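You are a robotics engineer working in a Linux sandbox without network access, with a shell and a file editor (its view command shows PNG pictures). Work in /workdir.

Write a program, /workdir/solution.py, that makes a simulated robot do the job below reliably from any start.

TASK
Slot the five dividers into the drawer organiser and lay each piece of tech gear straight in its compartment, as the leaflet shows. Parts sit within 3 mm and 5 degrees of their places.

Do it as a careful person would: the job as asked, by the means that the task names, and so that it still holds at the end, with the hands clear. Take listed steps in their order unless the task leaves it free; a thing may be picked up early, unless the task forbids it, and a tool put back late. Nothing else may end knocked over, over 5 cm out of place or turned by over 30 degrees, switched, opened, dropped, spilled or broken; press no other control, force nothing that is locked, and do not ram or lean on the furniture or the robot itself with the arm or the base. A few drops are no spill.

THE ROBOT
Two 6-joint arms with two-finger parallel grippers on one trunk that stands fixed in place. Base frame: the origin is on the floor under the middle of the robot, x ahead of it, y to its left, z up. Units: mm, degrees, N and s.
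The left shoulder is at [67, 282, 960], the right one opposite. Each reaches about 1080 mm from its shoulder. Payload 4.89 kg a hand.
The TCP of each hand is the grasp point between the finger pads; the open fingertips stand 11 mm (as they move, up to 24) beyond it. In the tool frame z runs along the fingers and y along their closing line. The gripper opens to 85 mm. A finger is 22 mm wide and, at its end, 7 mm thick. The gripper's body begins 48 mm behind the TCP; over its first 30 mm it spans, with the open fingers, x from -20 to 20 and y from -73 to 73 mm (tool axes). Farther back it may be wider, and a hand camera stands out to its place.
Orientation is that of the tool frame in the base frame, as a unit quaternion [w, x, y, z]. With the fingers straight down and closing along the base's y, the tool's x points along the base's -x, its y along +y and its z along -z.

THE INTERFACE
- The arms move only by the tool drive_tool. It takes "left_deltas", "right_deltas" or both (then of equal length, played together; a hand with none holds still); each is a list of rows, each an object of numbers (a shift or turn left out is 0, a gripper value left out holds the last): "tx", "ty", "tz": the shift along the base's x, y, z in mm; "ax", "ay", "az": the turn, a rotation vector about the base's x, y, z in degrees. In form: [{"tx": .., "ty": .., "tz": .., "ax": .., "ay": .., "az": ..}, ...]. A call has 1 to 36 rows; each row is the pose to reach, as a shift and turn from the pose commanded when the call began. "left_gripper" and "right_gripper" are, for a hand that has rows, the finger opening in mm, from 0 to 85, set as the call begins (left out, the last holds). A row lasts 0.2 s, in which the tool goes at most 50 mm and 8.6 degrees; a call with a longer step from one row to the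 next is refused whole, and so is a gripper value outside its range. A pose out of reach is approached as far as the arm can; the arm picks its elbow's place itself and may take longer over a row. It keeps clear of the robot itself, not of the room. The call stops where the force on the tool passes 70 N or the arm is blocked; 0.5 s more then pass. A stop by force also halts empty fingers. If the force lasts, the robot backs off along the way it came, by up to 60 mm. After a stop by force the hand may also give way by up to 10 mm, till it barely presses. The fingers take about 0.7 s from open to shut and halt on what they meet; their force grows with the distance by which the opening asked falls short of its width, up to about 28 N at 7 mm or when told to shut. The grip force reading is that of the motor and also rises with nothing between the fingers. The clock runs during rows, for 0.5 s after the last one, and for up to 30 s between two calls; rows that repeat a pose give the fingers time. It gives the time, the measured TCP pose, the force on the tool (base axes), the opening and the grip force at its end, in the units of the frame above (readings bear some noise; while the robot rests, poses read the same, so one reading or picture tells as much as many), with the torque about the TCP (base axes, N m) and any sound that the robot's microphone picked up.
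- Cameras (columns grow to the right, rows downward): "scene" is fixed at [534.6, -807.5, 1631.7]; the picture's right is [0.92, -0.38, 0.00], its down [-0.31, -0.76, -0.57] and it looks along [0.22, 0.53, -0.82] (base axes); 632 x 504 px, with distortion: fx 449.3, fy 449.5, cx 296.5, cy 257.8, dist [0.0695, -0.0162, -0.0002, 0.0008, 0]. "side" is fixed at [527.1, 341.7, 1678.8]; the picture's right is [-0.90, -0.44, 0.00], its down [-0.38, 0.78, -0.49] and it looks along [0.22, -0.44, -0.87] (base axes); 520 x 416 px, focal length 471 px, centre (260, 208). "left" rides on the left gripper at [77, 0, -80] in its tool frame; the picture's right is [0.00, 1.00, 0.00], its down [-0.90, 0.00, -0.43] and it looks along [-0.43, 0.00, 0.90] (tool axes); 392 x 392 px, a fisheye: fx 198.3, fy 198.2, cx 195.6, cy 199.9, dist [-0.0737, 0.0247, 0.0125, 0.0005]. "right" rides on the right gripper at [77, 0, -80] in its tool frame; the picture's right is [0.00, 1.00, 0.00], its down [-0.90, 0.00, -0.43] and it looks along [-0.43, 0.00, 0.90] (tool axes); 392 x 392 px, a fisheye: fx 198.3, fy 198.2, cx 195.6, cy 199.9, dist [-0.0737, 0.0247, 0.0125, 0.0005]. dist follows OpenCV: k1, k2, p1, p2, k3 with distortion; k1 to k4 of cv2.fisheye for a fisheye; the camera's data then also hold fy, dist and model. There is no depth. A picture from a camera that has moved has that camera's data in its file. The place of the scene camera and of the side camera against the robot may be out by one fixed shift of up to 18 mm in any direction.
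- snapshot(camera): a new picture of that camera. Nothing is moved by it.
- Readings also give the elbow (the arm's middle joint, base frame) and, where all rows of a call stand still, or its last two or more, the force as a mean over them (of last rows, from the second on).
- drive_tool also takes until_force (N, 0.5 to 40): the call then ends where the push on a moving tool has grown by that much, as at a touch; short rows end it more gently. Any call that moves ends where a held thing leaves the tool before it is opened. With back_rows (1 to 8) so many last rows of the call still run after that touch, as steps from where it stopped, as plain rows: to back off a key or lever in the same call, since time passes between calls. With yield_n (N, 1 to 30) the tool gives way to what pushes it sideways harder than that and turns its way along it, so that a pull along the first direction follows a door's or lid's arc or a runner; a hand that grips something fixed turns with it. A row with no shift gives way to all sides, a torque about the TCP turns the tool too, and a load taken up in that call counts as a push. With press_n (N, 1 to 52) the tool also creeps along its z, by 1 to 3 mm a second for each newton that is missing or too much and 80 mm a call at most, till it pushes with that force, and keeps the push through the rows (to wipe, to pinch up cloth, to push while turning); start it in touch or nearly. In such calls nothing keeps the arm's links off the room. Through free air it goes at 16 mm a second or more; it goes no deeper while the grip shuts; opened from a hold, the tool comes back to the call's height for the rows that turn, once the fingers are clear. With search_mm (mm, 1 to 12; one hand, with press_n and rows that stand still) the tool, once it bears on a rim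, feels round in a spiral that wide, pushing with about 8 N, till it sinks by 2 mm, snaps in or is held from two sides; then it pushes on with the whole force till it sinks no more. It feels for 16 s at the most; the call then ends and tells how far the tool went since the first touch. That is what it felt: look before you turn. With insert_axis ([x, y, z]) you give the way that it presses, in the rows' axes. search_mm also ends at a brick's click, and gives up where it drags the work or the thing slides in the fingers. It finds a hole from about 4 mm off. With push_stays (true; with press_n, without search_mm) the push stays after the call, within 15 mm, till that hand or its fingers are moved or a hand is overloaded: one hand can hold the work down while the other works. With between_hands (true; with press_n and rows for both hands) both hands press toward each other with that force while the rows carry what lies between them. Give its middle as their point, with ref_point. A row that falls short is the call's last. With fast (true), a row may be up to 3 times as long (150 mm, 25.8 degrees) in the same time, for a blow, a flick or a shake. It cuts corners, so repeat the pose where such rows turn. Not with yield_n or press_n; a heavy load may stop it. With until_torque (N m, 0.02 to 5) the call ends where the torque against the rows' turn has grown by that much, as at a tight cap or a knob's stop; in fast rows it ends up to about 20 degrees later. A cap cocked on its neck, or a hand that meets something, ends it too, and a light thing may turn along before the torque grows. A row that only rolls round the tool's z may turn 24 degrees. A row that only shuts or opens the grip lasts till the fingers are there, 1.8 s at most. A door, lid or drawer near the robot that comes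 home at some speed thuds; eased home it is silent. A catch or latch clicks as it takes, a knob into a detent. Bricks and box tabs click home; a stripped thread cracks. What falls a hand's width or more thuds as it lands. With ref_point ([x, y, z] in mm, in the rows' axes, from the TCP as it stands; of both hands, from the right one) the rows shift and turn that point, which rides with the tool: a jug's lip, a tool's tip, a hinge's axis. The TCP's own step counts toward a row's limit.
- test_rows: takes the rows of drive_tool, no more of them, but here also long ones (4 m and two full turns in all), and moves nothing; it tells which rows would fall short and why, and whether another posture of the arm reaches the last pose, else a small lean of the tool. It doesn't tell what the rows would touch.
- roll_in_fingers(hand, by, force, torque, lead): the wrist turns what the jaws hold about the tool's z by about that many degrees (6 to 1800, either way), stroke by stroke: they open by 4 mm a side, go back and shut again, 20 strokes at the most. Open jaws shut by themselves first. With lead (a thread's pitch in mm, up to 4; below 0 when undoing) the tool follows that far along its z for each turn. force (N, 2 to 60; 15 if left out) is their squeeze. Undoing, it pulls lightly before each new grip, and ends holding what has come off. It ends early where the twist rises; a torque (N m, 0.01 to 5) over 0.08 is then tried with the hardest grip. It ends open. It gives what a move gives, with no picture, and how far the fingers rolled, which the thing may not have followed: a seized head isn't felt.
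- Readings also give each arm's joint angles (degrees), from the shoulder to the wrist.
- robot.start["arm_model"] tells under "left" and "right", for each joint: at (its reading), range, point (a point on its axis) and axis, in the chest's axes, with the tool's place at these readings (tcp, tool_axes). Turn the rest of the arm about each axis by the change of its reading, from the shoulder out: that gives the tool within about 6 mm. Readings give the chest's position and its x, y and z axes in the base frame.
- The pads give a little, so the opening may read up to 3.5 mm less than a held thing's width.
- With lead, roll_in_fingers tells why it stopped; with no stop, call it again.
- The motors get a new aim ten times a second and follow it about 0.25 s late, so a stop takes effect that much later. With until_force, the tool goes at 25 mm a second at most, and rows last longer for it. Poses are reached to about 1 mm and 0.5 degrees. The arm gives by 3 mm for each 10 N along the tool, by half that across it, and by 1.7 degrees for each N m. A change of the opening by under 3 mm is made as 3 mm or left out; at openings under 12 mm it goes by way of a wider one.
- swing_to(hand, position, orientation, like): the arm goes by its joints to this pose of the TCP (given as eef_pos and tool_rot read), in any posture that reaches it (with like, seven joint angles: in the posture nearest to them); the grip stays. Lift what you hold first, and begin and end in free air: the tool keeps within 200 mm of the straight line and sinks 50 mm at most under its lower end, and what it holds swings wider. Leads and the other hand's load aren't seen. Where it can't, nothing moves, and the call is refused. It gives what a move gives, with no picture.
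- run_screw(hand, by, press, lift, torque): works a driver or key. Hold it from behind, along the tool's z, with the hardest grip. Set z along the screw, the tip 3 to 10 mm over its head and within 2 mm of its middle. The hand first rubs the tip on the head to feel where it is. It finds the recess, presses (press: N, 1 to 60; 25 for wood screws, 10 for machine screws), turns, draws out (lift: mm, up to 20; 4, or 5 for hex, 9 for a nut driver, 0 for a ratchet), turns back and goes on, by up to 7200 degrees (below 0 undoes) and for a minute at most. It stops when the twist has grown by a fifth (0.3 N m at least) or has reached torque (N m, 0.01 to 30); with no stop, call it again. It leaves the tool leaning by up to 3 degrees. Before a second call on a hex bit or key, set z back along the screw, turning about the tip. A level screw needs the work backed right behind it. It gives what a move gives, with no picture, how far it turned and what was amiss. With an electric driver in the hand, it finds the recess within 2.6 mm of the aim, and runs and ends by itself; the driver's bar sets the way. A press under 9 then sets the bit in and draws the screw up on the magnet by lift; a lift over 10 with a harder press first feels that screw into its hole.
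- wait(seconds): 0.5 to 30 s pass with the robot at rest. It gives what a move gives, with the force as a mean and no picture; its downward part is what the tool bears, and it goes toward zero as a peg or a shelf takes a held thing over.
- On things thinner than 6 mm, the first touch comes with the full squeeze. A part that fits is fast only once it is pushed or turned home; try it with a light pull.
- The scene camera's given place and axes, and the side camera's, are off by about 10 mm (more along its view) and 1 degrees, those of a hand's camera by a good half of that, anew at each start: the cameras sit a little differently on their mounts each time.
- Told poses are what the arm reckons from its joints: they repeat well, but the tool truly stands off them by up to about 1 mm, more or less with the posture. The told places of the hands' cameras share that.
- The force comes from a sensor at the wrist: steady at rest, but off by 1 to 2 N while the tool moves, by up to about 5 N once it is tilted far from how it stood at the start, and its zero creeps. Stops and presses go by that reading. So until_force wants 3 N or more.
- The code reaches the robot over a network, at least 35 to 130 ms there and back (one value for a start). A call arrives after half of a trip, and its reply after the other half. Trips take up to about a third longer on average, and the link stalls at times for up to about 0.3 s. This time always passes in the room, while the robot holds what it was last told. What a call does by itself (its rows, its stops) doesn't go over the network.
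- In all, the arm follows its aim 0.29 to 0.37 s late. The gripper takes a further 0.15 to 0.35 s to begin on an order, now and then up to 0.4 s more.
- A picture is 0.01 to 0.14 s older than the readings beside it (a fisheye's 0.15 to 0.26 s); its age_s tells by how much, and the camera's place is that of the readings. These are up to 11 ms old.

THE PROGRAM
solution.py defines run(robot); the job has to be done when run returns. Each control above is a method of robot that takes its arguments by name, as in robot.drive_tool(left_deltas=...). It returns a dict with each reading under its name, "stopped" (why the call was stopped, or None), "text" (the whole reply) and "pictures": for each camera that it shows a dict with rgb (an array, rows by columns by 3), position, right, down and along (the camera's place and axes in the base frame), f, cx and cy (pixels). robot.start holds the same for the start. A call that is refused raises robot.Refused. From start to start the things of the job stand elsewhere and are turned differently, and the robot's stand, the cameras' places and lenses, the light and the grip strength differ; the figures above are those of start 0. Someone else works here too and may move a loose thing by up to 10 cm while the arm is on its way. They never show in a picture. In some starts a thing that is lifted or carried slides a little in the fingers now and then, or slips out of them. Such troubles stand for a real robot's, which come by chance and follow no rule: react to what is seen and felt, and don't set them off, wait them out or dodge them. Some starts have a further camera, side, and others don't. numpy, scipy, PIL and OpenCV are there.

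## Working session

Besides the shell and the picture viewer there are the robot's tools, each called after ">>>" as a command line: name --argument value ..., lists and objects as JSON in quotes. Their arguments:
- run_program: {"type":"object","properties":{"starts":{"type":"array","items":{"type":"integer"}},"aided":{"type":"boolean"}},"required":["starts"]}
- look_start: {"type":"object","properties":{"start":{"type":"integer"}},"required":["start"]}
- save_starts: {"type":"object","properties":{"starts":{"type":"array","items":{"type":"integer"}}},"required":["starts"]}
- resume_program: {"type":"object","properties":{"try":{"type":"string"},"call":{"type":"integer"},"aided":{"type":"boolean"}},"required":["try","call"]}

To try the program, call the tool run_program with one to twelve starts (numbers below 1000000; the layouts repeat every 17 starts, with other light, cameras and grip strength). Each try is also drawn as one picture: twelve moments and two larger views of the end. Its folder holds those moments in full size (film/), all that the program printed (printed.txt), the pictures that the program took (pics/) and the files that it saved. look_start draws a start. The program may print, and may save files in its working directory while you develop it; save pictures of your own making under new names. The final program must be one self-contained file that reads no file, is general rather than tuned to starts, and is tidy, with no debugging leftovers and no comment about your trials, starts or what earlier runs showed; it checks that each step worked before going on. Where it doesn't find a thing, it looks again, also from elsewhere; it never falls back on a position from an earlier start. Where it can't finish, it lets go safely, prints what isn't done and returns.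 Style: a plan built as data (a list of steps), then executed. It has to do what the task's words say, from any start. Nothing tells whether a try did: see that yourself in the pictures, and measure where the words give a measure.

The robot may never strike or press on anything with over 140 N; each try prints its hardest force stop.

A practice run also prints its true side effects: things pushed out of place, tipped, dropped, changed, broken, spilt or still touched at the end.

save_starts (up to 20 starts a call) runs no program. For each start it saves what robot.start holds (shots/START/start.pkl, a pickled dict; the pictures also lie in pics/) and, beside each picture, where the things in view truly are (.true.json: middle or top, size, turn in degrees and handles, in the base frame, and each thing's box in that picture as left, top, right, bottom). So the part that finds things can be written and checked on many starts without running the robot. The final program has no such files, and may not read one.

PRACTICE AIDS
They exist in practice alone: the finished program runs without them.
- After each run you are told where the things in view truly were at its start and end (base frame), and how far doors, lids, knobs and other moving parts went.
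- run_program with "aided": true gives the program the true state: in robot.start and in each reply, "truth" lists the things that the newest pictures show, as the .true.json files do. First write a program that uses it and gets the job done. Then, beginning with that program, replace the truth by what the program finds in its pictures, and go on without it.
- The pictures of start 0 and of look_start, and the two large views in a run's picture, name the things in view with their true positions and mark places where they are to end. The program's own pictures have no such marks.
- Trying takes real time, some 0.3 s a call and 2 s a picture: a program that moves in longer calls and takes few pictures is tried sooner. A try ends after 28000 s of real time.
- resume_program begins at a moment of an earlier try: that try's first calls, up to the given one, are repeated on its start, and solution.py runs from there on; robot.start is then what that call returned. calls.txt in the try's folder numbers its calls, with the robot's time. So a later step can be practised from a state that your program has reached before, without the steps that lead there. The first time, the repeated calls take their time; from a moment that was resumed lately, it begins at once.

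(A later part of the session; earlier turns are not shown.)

View /workdir/v/a.png

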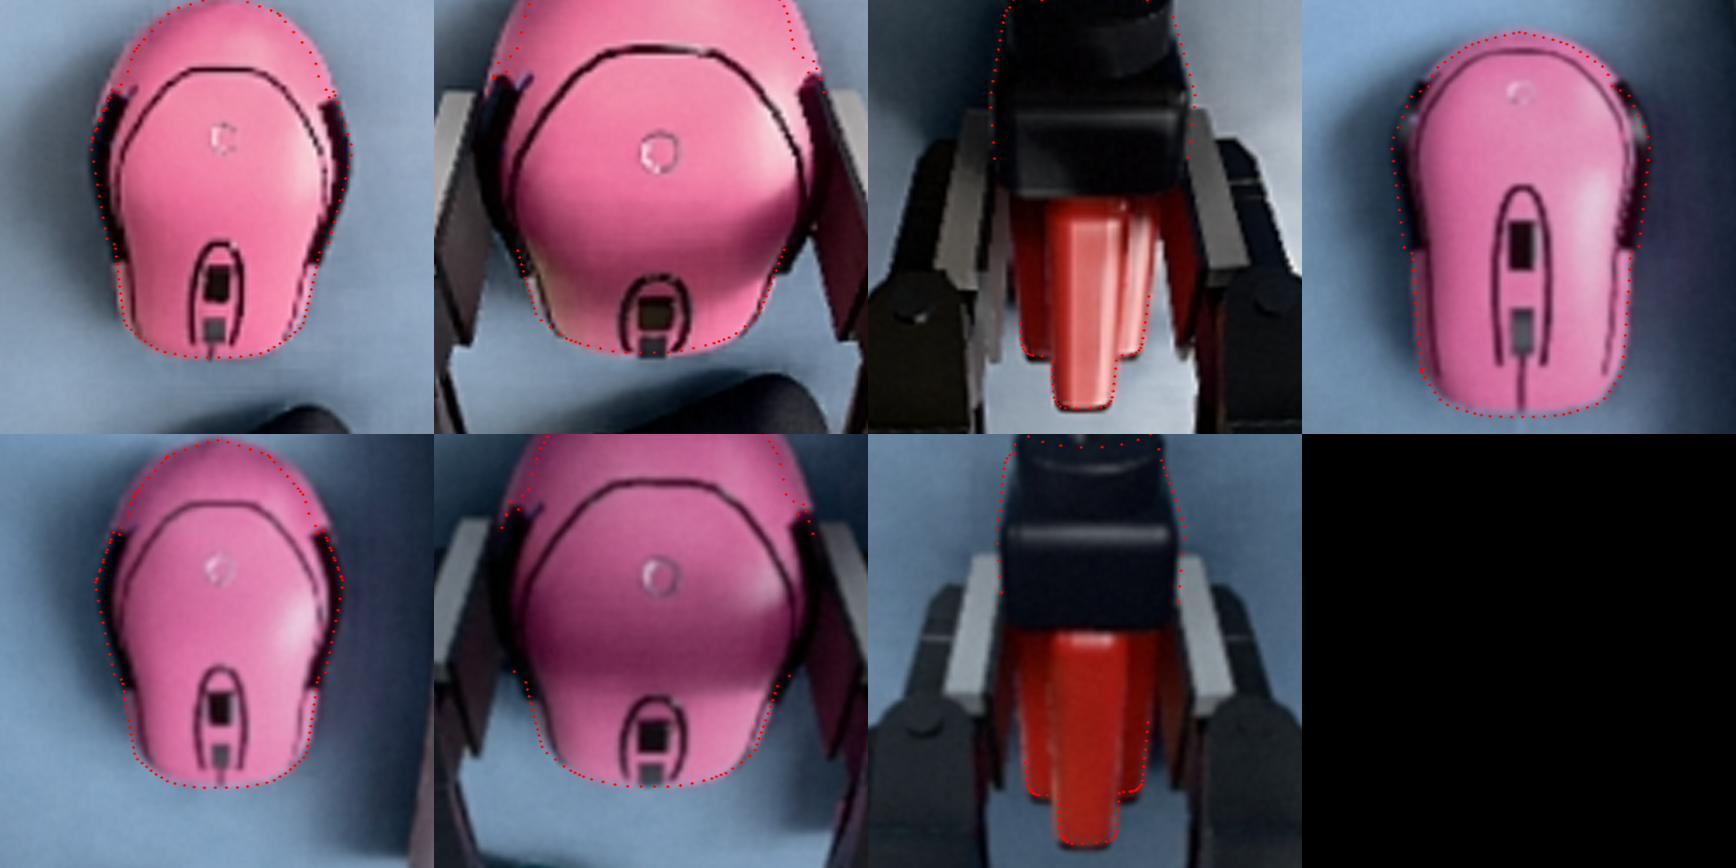

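```bash
cd /workdir && ls -la . parts runs && cat build.sh && wc -l parts/*
```

```text
.:
total 228
drwxr-xr-x  9 agent agent  4096 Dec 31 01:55 .
drwxr-xr-x 22 root  root   4096 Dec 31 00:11 ..
drwxr-xr-x  2 agent agent  4096 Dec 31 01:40 __pycache__
-rw-r--r--  1 agent agent    31 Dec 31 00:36 build.sh
-rw-r--r--  1 agent agent   784 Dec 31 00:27 cam.py
-rw-r--r--  1 agent agent    38 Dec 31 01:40 chaos.json
-rw-r--r--  1 agent agent  1171 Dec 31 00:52 collect.py
-rw-r--r--  1 agent agent  1171 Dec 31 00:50 collect1.py
-rw-r--r--  1 agent agent 54228 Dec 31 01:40 core.py
-rw-r--r--  1 agent agent  1632 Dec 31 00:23 dev.py
-rw-r--r--  1 agent agent  4556 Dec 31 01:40 devrun.py
-rw-r--r--  1 agent agent  4588 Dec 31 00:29 edg.py
-rw-r--r--  1 agent agent  1178 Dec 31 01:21 exp1.py
-rw-r--r--  1 agent agent  4258 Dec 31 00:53 fitdim.py
-rw-r--r--  1 agent agent  1251 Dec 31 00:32 grip.py
-rw-r--r--  1 agent agent   947 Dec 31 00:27 leaf.py
-rw-r--r--  1 agent agent  1109 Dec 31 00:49 leaf2.py
-rw-r--r--  1 agent agent  1441 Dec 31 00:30 meas.py
-rw-r--r--  1 agent agent   549 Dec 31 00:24 mont.py
-rw-r--r--  1 agent agent  2337 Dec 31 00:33 obst.py
-rw-r--r--  1 agent agent  3524 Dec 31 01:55 off.py
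drwxr-xr-x  2 agent agent  4096 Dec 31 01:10 parts
drwxr-xr-x  2 agent agent  4096 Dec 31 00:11 pics
drwxr-xr-x 28 agent agent  4096 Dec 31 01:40 runs
drwxr-xr-x 19 agent agent  4096 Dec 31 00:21 shots
-rw-r--r--  1 agent agent    64 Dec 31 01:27 solution.py
drwxr-xr-x  3 agent agent  4096 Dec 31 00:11 start0
-rw-r--r--  1 agent agent   826 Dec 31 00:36 t1.py
-rw-r--r--  1 agent agent   381 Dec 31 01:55 t10.py
-rw-r--r--  1 agent agent   873 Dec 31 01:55 t11.py
-rw-r--r--  1 agent agent   389 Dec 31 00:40 t2.py
-rw-r--r--  1 agent agent  1152 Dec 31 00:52 t3.py
-rw-r--r--  1 agent agent  1737 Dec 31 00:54 t4.py
-rw-r--r--  1 agent agent  1241 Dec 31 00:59 t5.py
-rw-r--r--  1 agent agent   177 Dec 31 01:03 t6.py
-rw-r--r--  1 agent agent  1645 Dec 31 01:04 t7.py
-rw-r--r--  1 agent agent   464 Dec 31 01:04 t8.py
-rw-r--r--  1 agent agent  2039 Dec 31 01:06 t9.py
drwxr-xr-x  2 agent agent  4096 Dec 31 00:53 v

parts:
total 72
drwxr-xr-x 2 agent agent  4096 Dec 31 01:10 .
drwxr-xr-x 9 agent agent  4096 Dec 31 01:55 ..
-rw-r--r-- 1 agent agent  7722 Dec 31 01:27 a_geometry.py
-rw-r--r-- 1 agent agent 10553 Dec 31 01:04 b_vision.py
-rw-r--r-- 1 agent agent  6940 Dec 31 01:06 c_things.py
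-rw-r--r-- 1 agent agent  6520 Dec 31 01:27 d_arm.py
-rw-r--r-- 1 agent agent  5852 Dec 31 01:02 e_finding.py
-rw-r--r-- 1 agent agent  3628 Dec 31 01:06 f_grasps.py
-rw-r--r-- 1 agent agent 13013 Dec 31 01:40 g_job.py

runs:
total 112
drwxr-xr-x 28 agent agent 4096 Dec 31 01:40 .
drwxr-xr-x  9 agent agent 4096 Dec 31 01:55 ..
drwxr-xr-x  3 agent agent 4096 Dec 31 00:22 002_start9
drwxr-xr-x  4 agent agent 4096 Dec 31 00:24 003_start0
drwxr-xr-x  4 agent agent 4096 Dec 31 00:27 004_start2
drwxr-xr-x  4 agent agent 4096 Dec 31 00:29 005_start2
drwxr-xr-x  4 agent agent 4096 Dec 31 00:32 006_start5
drwxr-xr-x  4 agent agent 4096 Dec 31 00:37 007_start0
drwxr-xr-x  4 agent agent 4096 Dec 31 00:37 007_start1
drwxr-xr-x  4 agent agent 4096 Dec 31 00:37 007_start10
drwxr-xr-x  4 agent agent 4096 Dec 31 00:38 007_start12
drwxr-xr-x  4 agent agent 4096 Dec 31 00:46 008_start1
drwxr-xr-x  4 agent agent 4096 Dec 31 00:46 008_start3
drwxr-xr-x  4 agent agent 4096 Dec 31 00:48 009_start0
drwxr-xr-x  4 agent agent 4096 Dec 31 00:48 009_start11
drwxr-xr-x  4 agent agent 4096 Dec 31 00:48 009_start14
drwxr-xr-x  4 agent agent 4096 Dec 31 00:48 009_start7
drwxr-xr-x  4 agent agent 4096 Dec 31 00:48 009_start8
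drwxr-xr-x  4 agent agent 4096 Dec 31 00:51 010_start3
drwxr-xr-x  4 agent agent 4096 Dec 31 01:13 011_start0
drwxr-xr-x  4 agent agent 4096 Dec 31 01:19 012_start0
drwxr-xr-x  4 agent agent 4096 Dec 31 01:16 012_start3
drwxr-xr-x  4 agent agent 4096 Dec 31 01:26 013_start0
drwxr-xr-x  4 agent agent 4096 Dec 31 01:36 014_start1
drwxr-xr-x  4 agent agent 4096 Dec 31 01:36 014_start3
drwxr-xr-x  4 agent agent 4096 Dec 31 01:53 015_start2
drwxr-xr-x  4 agent agent 4096 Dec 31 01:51 015_start4
drwxr-xr-x  4 agent agent 4096 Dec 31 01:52 015_start6
cat parts/[a-z]_*.py > core.py
  204 parts/a_geometry.py
  188 parts/b_vision.py
  118 parts/c_things.py
  131 parts/d_arm.py
  107 parts/e_finding.py
   82 parts/f_grasps.py
  270 parts/g_job.py
 1100 total
```

```bash
cd /workdir && cat parts/a_geometry.py parts/b_vision.py
```

```text
"""Slots five dividers into a drawer organiser and lays twelve pieces of gear in it.

Every thing is found by fitting the edges of its known shape to pictures from the hand
cameras, which are first calibrated on the organiser's rim. Units: mm, degrees, N.
"""
import itertools
from dataclasses import dataclass
from functools import cached_property, lru_cache

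import cv2
import numpy as np
from scipy.optimize import least_squares
from scipy.spatial import ConvexHull
from scipy.spatial.transform import Rotation

TABLE = 740.0
UP = np.array([0.0, 0.0, 1.0])


class Trouble(Exception):
    """A step can't be finished."""


class Setback(Trouble):
    """An attempt has failed, but another may work."""


# ---------------------------------------------------------------- frames and shapes

def turn(x=0.0, y=0.0, z=0.0):
    """The rotation matrix of a rotation vector in degrees."""
    return cv2.Rodrigues(np.radians(np.array([x, y, z], float)))[0]


def rotvec(matrix):
    return Rotation.from_matrix(matrix).as_rotvec(degrees=True)


def wrap(angle, period=360.0):
    return (angle + period / 2) % period - period / 2


def unit(vectors):
    return vectors / (np.linalg.norm(vectors, axis=-1, keepdims=True) + 1e-12)


class Frame:
    """A rigid pose. Calling it carries points from its own axes into the outer ones."""

    def __init__(self, p=(0, 0, 0), R=np.eye(3)):
        self.p = np.array(p, float)
        self.R = R

    def __call__(self, points):
        return np.asarray(points, float) @ self.R.T + self.p

    def __matmul__(self, inner):
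        return Frame(self(inner.p), self.R @ inner.R)

    def inverse(self):
        return Frame(-self.p @ self.R, self.R.T)

    def shifted(self, shift):
        return Frame(self.p + shift, self.R)

    def at_height(self, z):
        return Frame([*self.p[:2], z], self.R)

    @property
    def yaw(self):
        return np.degrees(np.arctan2(self.R[1, 0], self.R[0, 0]))


def flat(x, y, yaw=0.0, z=0.0):
    return Frame([x, y, z], turn(z=yaw))


def nudge(six):
    return Frame(six[:3], turn(*six[3:]))


class Solid:
    """A convex body with points along its edges."""

    def __init__(self, corners, spacing=3.0):
        self.corners = np.array(corners, float)
        hull = ConvexHull(self.corners)
        self.planes = np.unique(hull.equations.round(6), axis=0)
        points, tangents, faces, lengths = [], [], [], []
        for face, (triangle, neighbours) in enumerate(zip(hull.simplices, hull.neighbors)):
            for k, other in enumerate(neighbours):
                pair = hull.equations[[face, other]]
                if other < face or pair[0, :3] @ pair[1, :3] > 0.99999:
                    continue
                a, b = self.corners[np.delete(triangle, k)]
                length = np.linalg.norm(b - a)
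                count = int(np.ceil(length / spacing))
                points += [a + (b - a) * (i + 0.5) / count for i in range(count)]
                tangents += [(b - a) / length] * count
                faces += [pair] * count
                lengths += [length / count] * count
        self.points, self.tangents = np.array(points), np.array(tangents)
        self.faces, self.lengths = np.array(faces), np.array(lengths)
        self.sharp = (self.faces[:, 0, :3] * self.faces[:, 1, :3]).sum(1) < 0.3

    def depth(self, points):
        """Roughly the distance from the surface, negative inside."""
        return (points @ self.planes[:, :3].T + self.planes[:, 3]).max(-1)

    def span(self, eye, points, margin=0.0):
        """Where the rays from the eye (0) through the points (1) enter and leave the body."""
        height = self.planes[:, :3] @ eye + self.planes[:, 3] - margin
        rate = (points - eye) @ self.planes[:, :3].T
        cut = -height / np.where(np.abs(rate) < 1e-9, 1e-9, rate)
        return np.where(rate <= -1e-9, cut, 0).max(-1), np.where(rate > -1e-9, cut, 9).min(-1)

    def hides(self, eye, points, margin=0.0):
        enter, leave = self.span(eye, points, margin)
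        return (enter < leave) & (enter < 1)


def box(xs, ys, zs, spacing=3.0):
    return Solid(list(itertools.product(xs, ys, zs)), spacing)


def block(length, width, height, spacing=3.0):
    """A box that stands on its frame's origin."""
    return box((-length / 2, length / 2), (-width / 2, width / 2), (0, height), spacing)


def rounded(xs, ys, zs, radius):
    """A box with rounded edges."""
    low, high = np.transpose([xs, ys, zs])
    ways = unit(np.array([w for w in itertools.product((0, 1, 2), repeat=3) if 2 in w], float))
    return Solid([np.where(side, high - radius + radius * way, low + radius - radius * way)
                  for side in itertools.product((0, 1), repeat=3) for way in ways])


def lathe(profile, y, z):
    """A round body along x; the profile lists (x, radius)."""
    angles = np.radians(np.arange(0, 360, 15))
    return Solid([(x, y + r * np.cos(a), z + r * np.sin(a)) for x, r in profile for a in angles])


@dataclass(eq=False)
class Shape:
    """Solids that move as one. bright gives colour weights by which they outshine all that lies round them."""
    solids: list
    bright: tuple = None
    inner_edges: bool = False

    def edges(self, eye):
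        """The edge points that show from the eye, their tangents, outward ways and lengths."""
        found = []
        for solid in self.solids:
            facing = solid.faces[:, :, :3] @ eye + solid.faces[:, :, 3] > 0
            keep = facing[:, 0] != facing[:, 1]
            if not self.bright:
                keep |= facing.all(1) & solid.sharp
            points = solid.points[keep]
            shows = np.ones(len(points), bool)
            for other in self.solids:
                if other is not solid:
                    enter, leave = other.span(eye, points, 0.2)
                    shows &= (enter > leave) | (self.inner_edges & (enter > 1))
            outward = solid.faces[keep][:, :, :3].sum(1)
            found.append(np.c_[points, solid.tangents[keep], outward, solid.lengths[keep]][shows])
        found = np.vstack(found)
        return found[:, :3], found[:, 3:6], found[:, 6:9], found[:, 9]


# ---------------------------------------------------------------- the hand's own shape

DOWN = np.diag([-1.0, 1.0, -1.0])
CAMERA_IN_TOOL = Frame([77, 0, -80], np.array([[0, 1, 0], [-0.903, 0, -0.429], [-0.429, 0, 0.903]]).T)


def tool_axes(yaw, pitch=0.0, roll=0.0):
    """Fingers down, swung by pitch in the plane of the pads and by roll across it."""
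    return turn(z=yaw) @ turn(x=roll) @ turn(y=-pitch) @ DOWN


def tip_length(opening):
    """How far the fingertips stand beyond the TCP."""
    return float(np.interp(opening, [0, 20, 40, 50, 60, 72, 85], [24.3, 24.1, 22.6, 21, 18.8, 15.5, 11]))


@lru_cache(maxsize=None)
def gripper_solids(opening):
    """Fingers, links, palm, wrist and the two housings at a whole-numbered opening."""
    inner, tip, knuckle = opening / 2, tip_length(opening), 63 + opening / 8.5
    finger = [(inner, tip), (inner + 7, tip), (inner + 10.5, tip - 7), (inner + 11, tip - 38), (inner, tip - 38)]
    links = [(inner, tip - 38), (inner + 25, tip - 40), (knuckle, -62), (knuckle, -90), (min(inner, 15), -90)]
    solids = [Solid([(x, side * y, z) for x in (-half, half) for y, z in outline], spacing)
              for side in (-1, 1) for outline, half, spacing in ((finger, 11, 2.5), (links, 19, 8))]
    return solids + [box((-20, 20), (-27, 27), (-90, -48), 8), box((-58, 38), (-36, 36), (-290, -83), 15),
                     box((62, 101), (-16, 16), (-116, -82), 10)]


@lru_cache(maxsize=None)
def gripper_points(opening):
    return np.vstack([np.r_[solid.points, solid.corners] for solid in gripper_solids(opening)])


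# ---------------------------------------------------------------- pictures and edge fitting

def lookup(image, pixels, mode=cv2.INTER_LINEAR):
    """The image's values at an array of (column, row) places."""
    places = np.asarray(pixels, np.float32).reshape(-1, 2)
    count = len(places)
    places = np.r_[places, np.zeros((1024 - count % 1024, 2), np.float32)].reshape(-1, 1024, 2)
    values = cv2.remap(image, places, None, mode, borderMode=cv2.BORDER_REPLICATE)
    return values.reshape(-1, *image.shape[2:])[:count].reshape(np.shape(pixels)[:-1] + image.shape[2:])


class View:
    """One picture from a hand's fisheye camera."""

    def __init__(self, picture, arm):
        self.rgb = picture["rgb"].astype(np.float32)
        self.focal = np.array([picture["f"], picture["fy"]])
        self.centre = np.array([picture["cx"], picture["cy"]])
        self.bend = np.r_[np.array(picture["dist"])[::-1], 1]
        axes = np.array([picture["right"], picture["down"], picture["along"]]).T
        self.told = Frame(picture["position"], Rotation.from_matrix(axes).as_matrix())
        self.arm, self.tool, self.opening = arm, arm.pose, arm.opening
        self.kept_maps = {}

    @property
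    def camera(self):
        return self.told @ self.arm.mount

    def project(self, points):
        """The pixels of points that are given in the camera's axes."""
        radius = np.hypot(points[..., 0], points[..., 1]) + 1e-9
        angle = np.arctan2(radius, points[..., 2])
        scale = angle * np.polyval(self.bend, np.minimum(angle, 1.4) ** 2) / radius
        return self.centre + self.focal * points[..., :2] * scale[..., None]

    def pixels(self, points):
        return self.project(self.camera.inverse()(points))

    def inside(self, pixels):
        limit = np.array(self.rgb.shape[1::-1]) - 5
        return ((pixels > 4) & (pixels < limit)).all(-1) & (np.linalg.norm(pixels - self.centre, axis=-1) < 200)

    def shows(self, points, screens=()):
        """Which points lie in the picture, behind neither the gripper nor a (solid, frame) of screens."""
        shown = self.inside(self.pixels(points))
        fingers = [(solid, self.tool) for solid in gripper_solids(round(self.opening))[:5]]
        for margin, bodies in ((2.5, fingers), (1.5, screens)):
            for solid, frame in bodies:
                local = frame.inverse()
                shown &= ~solid.hides(local(self.camera.p), local(points), margin)
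        return shown

    def edges(self, shape, in_camera, screens=()):
        """The shape's visible edge points, with their pixels, outward normals and lengths in pixels."""
        points, tangents, outward, lengths = shape.edges(in_camera.inverse().p)
        pixels = self.project(in_camera(points))
        along = self.project(in_camera(points + tangents)) - pixels
        normals = unit(along)[:, ::-1] * [1, -1]
        sides = ((self.project(in_camera(points + outward)) - pixels) * normals).sum(1)
        normals *= np.where(sides < 0, -1, 1)[:, None]
        keep = self.shows((self.camera @ in_camera)(points), screens)
        return points[keep], pixels[keep], normals[keep], (lengths * np.linalg.norm(along, axis=1))[keep]

    def edge_maps(self, shape, slack):
        """For 16 outward ways, how clear an edge of the shape lies within slack of each pixel (0 to 1)."""
        slack = round(slack)
        if (shape.bright, slack) in self.kept_maps:
            return self.kept_maps[shape.bright, slack]
        smooth = cv2.GaussianBlur(self.rgb, (0, 0), 0.8)
        du, dv = (cv2.Sobel(smooth, cv2.CV_32F, *way, scale=1 / 8) for way in ((1, 0), (0, 1)))
        disc = cv2.getStructuringElement(cv2.MORPH_ELLIPSE, (2 * slack + 1,) * 2)
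        inside = self.inside(np.stack(np.indices(du.shape[:2])[::-1], -1))
        maps = []
        for angle in np.radians(np.arange(16) * 22.5):
            c, s = np.float32([np.cos(angle), np.sin(angle)])
            sharpness = contrast(du * c + dv * s, shape) - np.linalg.norm(du * s - dv * c, axis=-1)
            clear = np.tanh(np.maximum(sharpness, 0) / (25 if shape.bright else 14)) * inside
            maps.append(cv2.GaussianBlur(cv2.dilate(clear, disc), (0, 0), 0.5 + 0.3 * slack))
        return self.kept_maps.setdefault((shape.bright, slack), np.array(maps))

    @cached_property
    def table_colour(self):
        spots = self.arm.tray([(x, y, 0) for x in range(-100, 300, 12) for y in range(-500, 500, 12) if abs(y) > 200])
        remoteness = np.linalg.norm(spots - self.camera.p, axis=1) + 1000 * ~self.shows(spots)
        return np.median(lookup(self.rgb, self.pixels(spots[np.argsort(remoteness)[:500]])), axis=0)

    def tints(self, pixels):
        """The pixels' colours against the table's: red less green, blue less green, and lightness."""
        red, green, blue = np.moveaxis((lookup(self.rgb, pixels) + 10) / (self.table_colour + 10), -1, 0)
        mean = (red + green + blue) / 3
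        return np.stack([(red - green) / mean, (blue - green) / mean, np.log(mean) / 2], -1)


def contrast(change, shape):
    """How much of an edge of this shape an outward change of colour is."""
    return -change @ np.float32(shape.bright) if shape.bright else np.linalg.norm(change, axis=-1)


def search(shape, views, guess, reach, step, yaws, lifts=(0,), screens=()):
    """The pose on a grid round the guess at which most of the shape's edges show."""
    xs, ys = (np.arange(-(r // step), r // step + 1) * step for r in np.broadcast_to(reach, 2))
    shifts = np.array(list(itertools.product(xs, ys, lifts)), float)
    scores = np.zeros((len(yaws), len(shifts)))
    for view in views:
        to_camera = view.camera.inverse()
        maps = view.edge_maps(shape, 0.6 * step * view.focal[0] / np.linalg.norm(to_camera(guess.p)))
        for score, yaw in zip(scores, yaws):
            in_camera = to_camera @ guess @ flat(0, 0, yaw)
            points, _, normals, lengths = view.edges(shape, in_camera, screens)
            thin = slice(None, None, 1 + len(points) // 100)
            pixels = view.project(in_camera(points[thin]) + (shifts @ to_camera.R.T)[:, None])
            column, row = np.clip(pixels.round().astype(int), 0, maps.shape[1] - 1).transpose(2, 0, 1)
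            way = (np.arctan2(normals[thin, 1], normals[thin, 0]) * 8 / np.pi).round().astype(int)
            score += maps[way, row, column] @ lengths[thin] / (lengths[thin].sum() + 20)
    row, column = np.unravel_index(scores.argmax(), scores.shape)
    return (guess @ flat(0, 0, yaws[row])).shifted(shifts[column])


def match_edges(view, shape, in_camera, reach, screens):
    """For each visible edge point, the sharpest edge of the picture within reach (pixels) of it."""
    points, pixels, normals, lengths = view.edges(shape, in_camera, screens)
    offsets = np.arange(-reach - 0.75, reach + 0.76, 0.25)
    sideways = np.array([-1.2, 0, 1.2])[:, None, None, None] * (normals[:, ::-1] * [1, -1])[:, None]
    places = pixels[:, None] + offsets[:, None] * normals[:, None] + sideways
    colours = lookup(view.rgb, places, cv2.INTER_CUBIC).mean(0)
    sharpness, offsets = contrast(colours[:, 4:] - colours[:, :-4], shape), offsets[2:-2]
    before, middle, after = sharpness[:, :-2], sharpness[:, 1:-1], sharpness[:, 2:]
    peaks = middle * (middle >= before) * (middle > after) * np.exp(-0.5 * (offsets[1:-1] / reach) ** 2)
    best = np.arange(len(points)), peaks.argmax(1)
    between = (before - after)[best] / np.minimum(2 * (before - 2 * middle + after)[best], -1e-6)
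    found = pixels + (offsets[1:-1][best[1]] + 0.25 * np.clip(between, -0.5, 0.5))[:, None] * normals
    trust = np.clip((middle[best] - 5) / 25, 0, 1) * (peaks[best] > 0)
    return points, found, normals, lengths, trust


def align(shape, views, in_cameras, spreads, reaches=(3, 2, 1.5, 1.5), screens=(), start=0):
    """Finds the numbers x for which the shape, at in_cameras(x), lies on the edges in the views.

    spreads tells how far each number may be from 0. Also gives the share of the visible
    outline that lies on an edge, and that outline's length in pixels.
    """
    x = np.zeros(len(spreads)) + start
    prior = np.diag(1 / np.square(spreads, dtype=float))
    for reach in reaches:
        matches = [match_edges(view, shape, pose, reach, screens) for view, pose in zip(views, in_cameras(x))]
        lengths, trust = (np.concatenate([match[k] for match in matches]) for k in (3, 4))

        def misses(numbers):
            return np.concatenate([((view.project(pose(points)) - found) * normals).sum(1)
                                   for view, pose, (points, found, normals, _, _)
                                   in zip(views, in_cameras(numbers), matches)])

        miss = misses(x)
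        slopes = np.stack([(misses(x + change) - miss) * 100 for change in np.eye(len(x)) / 100], 1)
        left = miss
        for _ in range(6):
            weights = lengths * trust / (1 + (left / (0.3 * reach)) ** 2) ** 2
            step = -np.linalg.solve(slopes.T * weights @ slopes + prior, slopes.T * weights @ miss + prior @ x)
            left = miss + slopes @ step
        x += step
    on_edge = (np.abs(left) < 0.9) & (trust > 0.1)
    return x, lengths @ on_edge / (lengths.sum() + 1e-9), lengths.sum()


def settle(shape, views, guess, reaches=(3, 2, 1.5, 1.5), screens=()):
    """The flat pose near the guess that fits the views best, and the share of edges that it explains."""
    cameras = [view.camera.inverse() for view in views]
    x, share, length = align(shape, views, lambda x: [camera @ guess @ flat(*x) for camera in cameras],
                             (10, 10, 10), reaches, screens)
    return guess @ flat(*x), share * (length > 40)



def calibrate(shape, views, guess):
    """Finds where one hand's camera truly sits and where the shape stands, from views of all sides."""
    def in_cameras(x):
        return [(view.told @ nudge(x[:6])).inverse() @ guess @ flat(*x[6:]) for view in views]

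    def misses(x):
        return np.r_[np.ravel([pose(corners) for pose in in_cameras(x)]) - np.ravel(seen), 4 * x / spreads]

    spreads, corners = np.array([8, 8, 14, 1, 1, 1, 30, 30, 5]), shape.solids[0].corners
    seen = [(view.camera.inverse() @ search(shape, [view], guess, 42, 6, (-3, 0, 3), range(-27, 28, 9)))(corners)
            for view in views]
    start = least_squares(misses, np.zeros(9), loss="soft_l1", f_scale=4).x
    x, share, _ = align(shape, views, in_cameras, spreads, (8, 6, 4, 3, 2, 1.5, 1.5), start=start)
    return nudge(x[:6]), guess @ flat(*x[6:]), share
```

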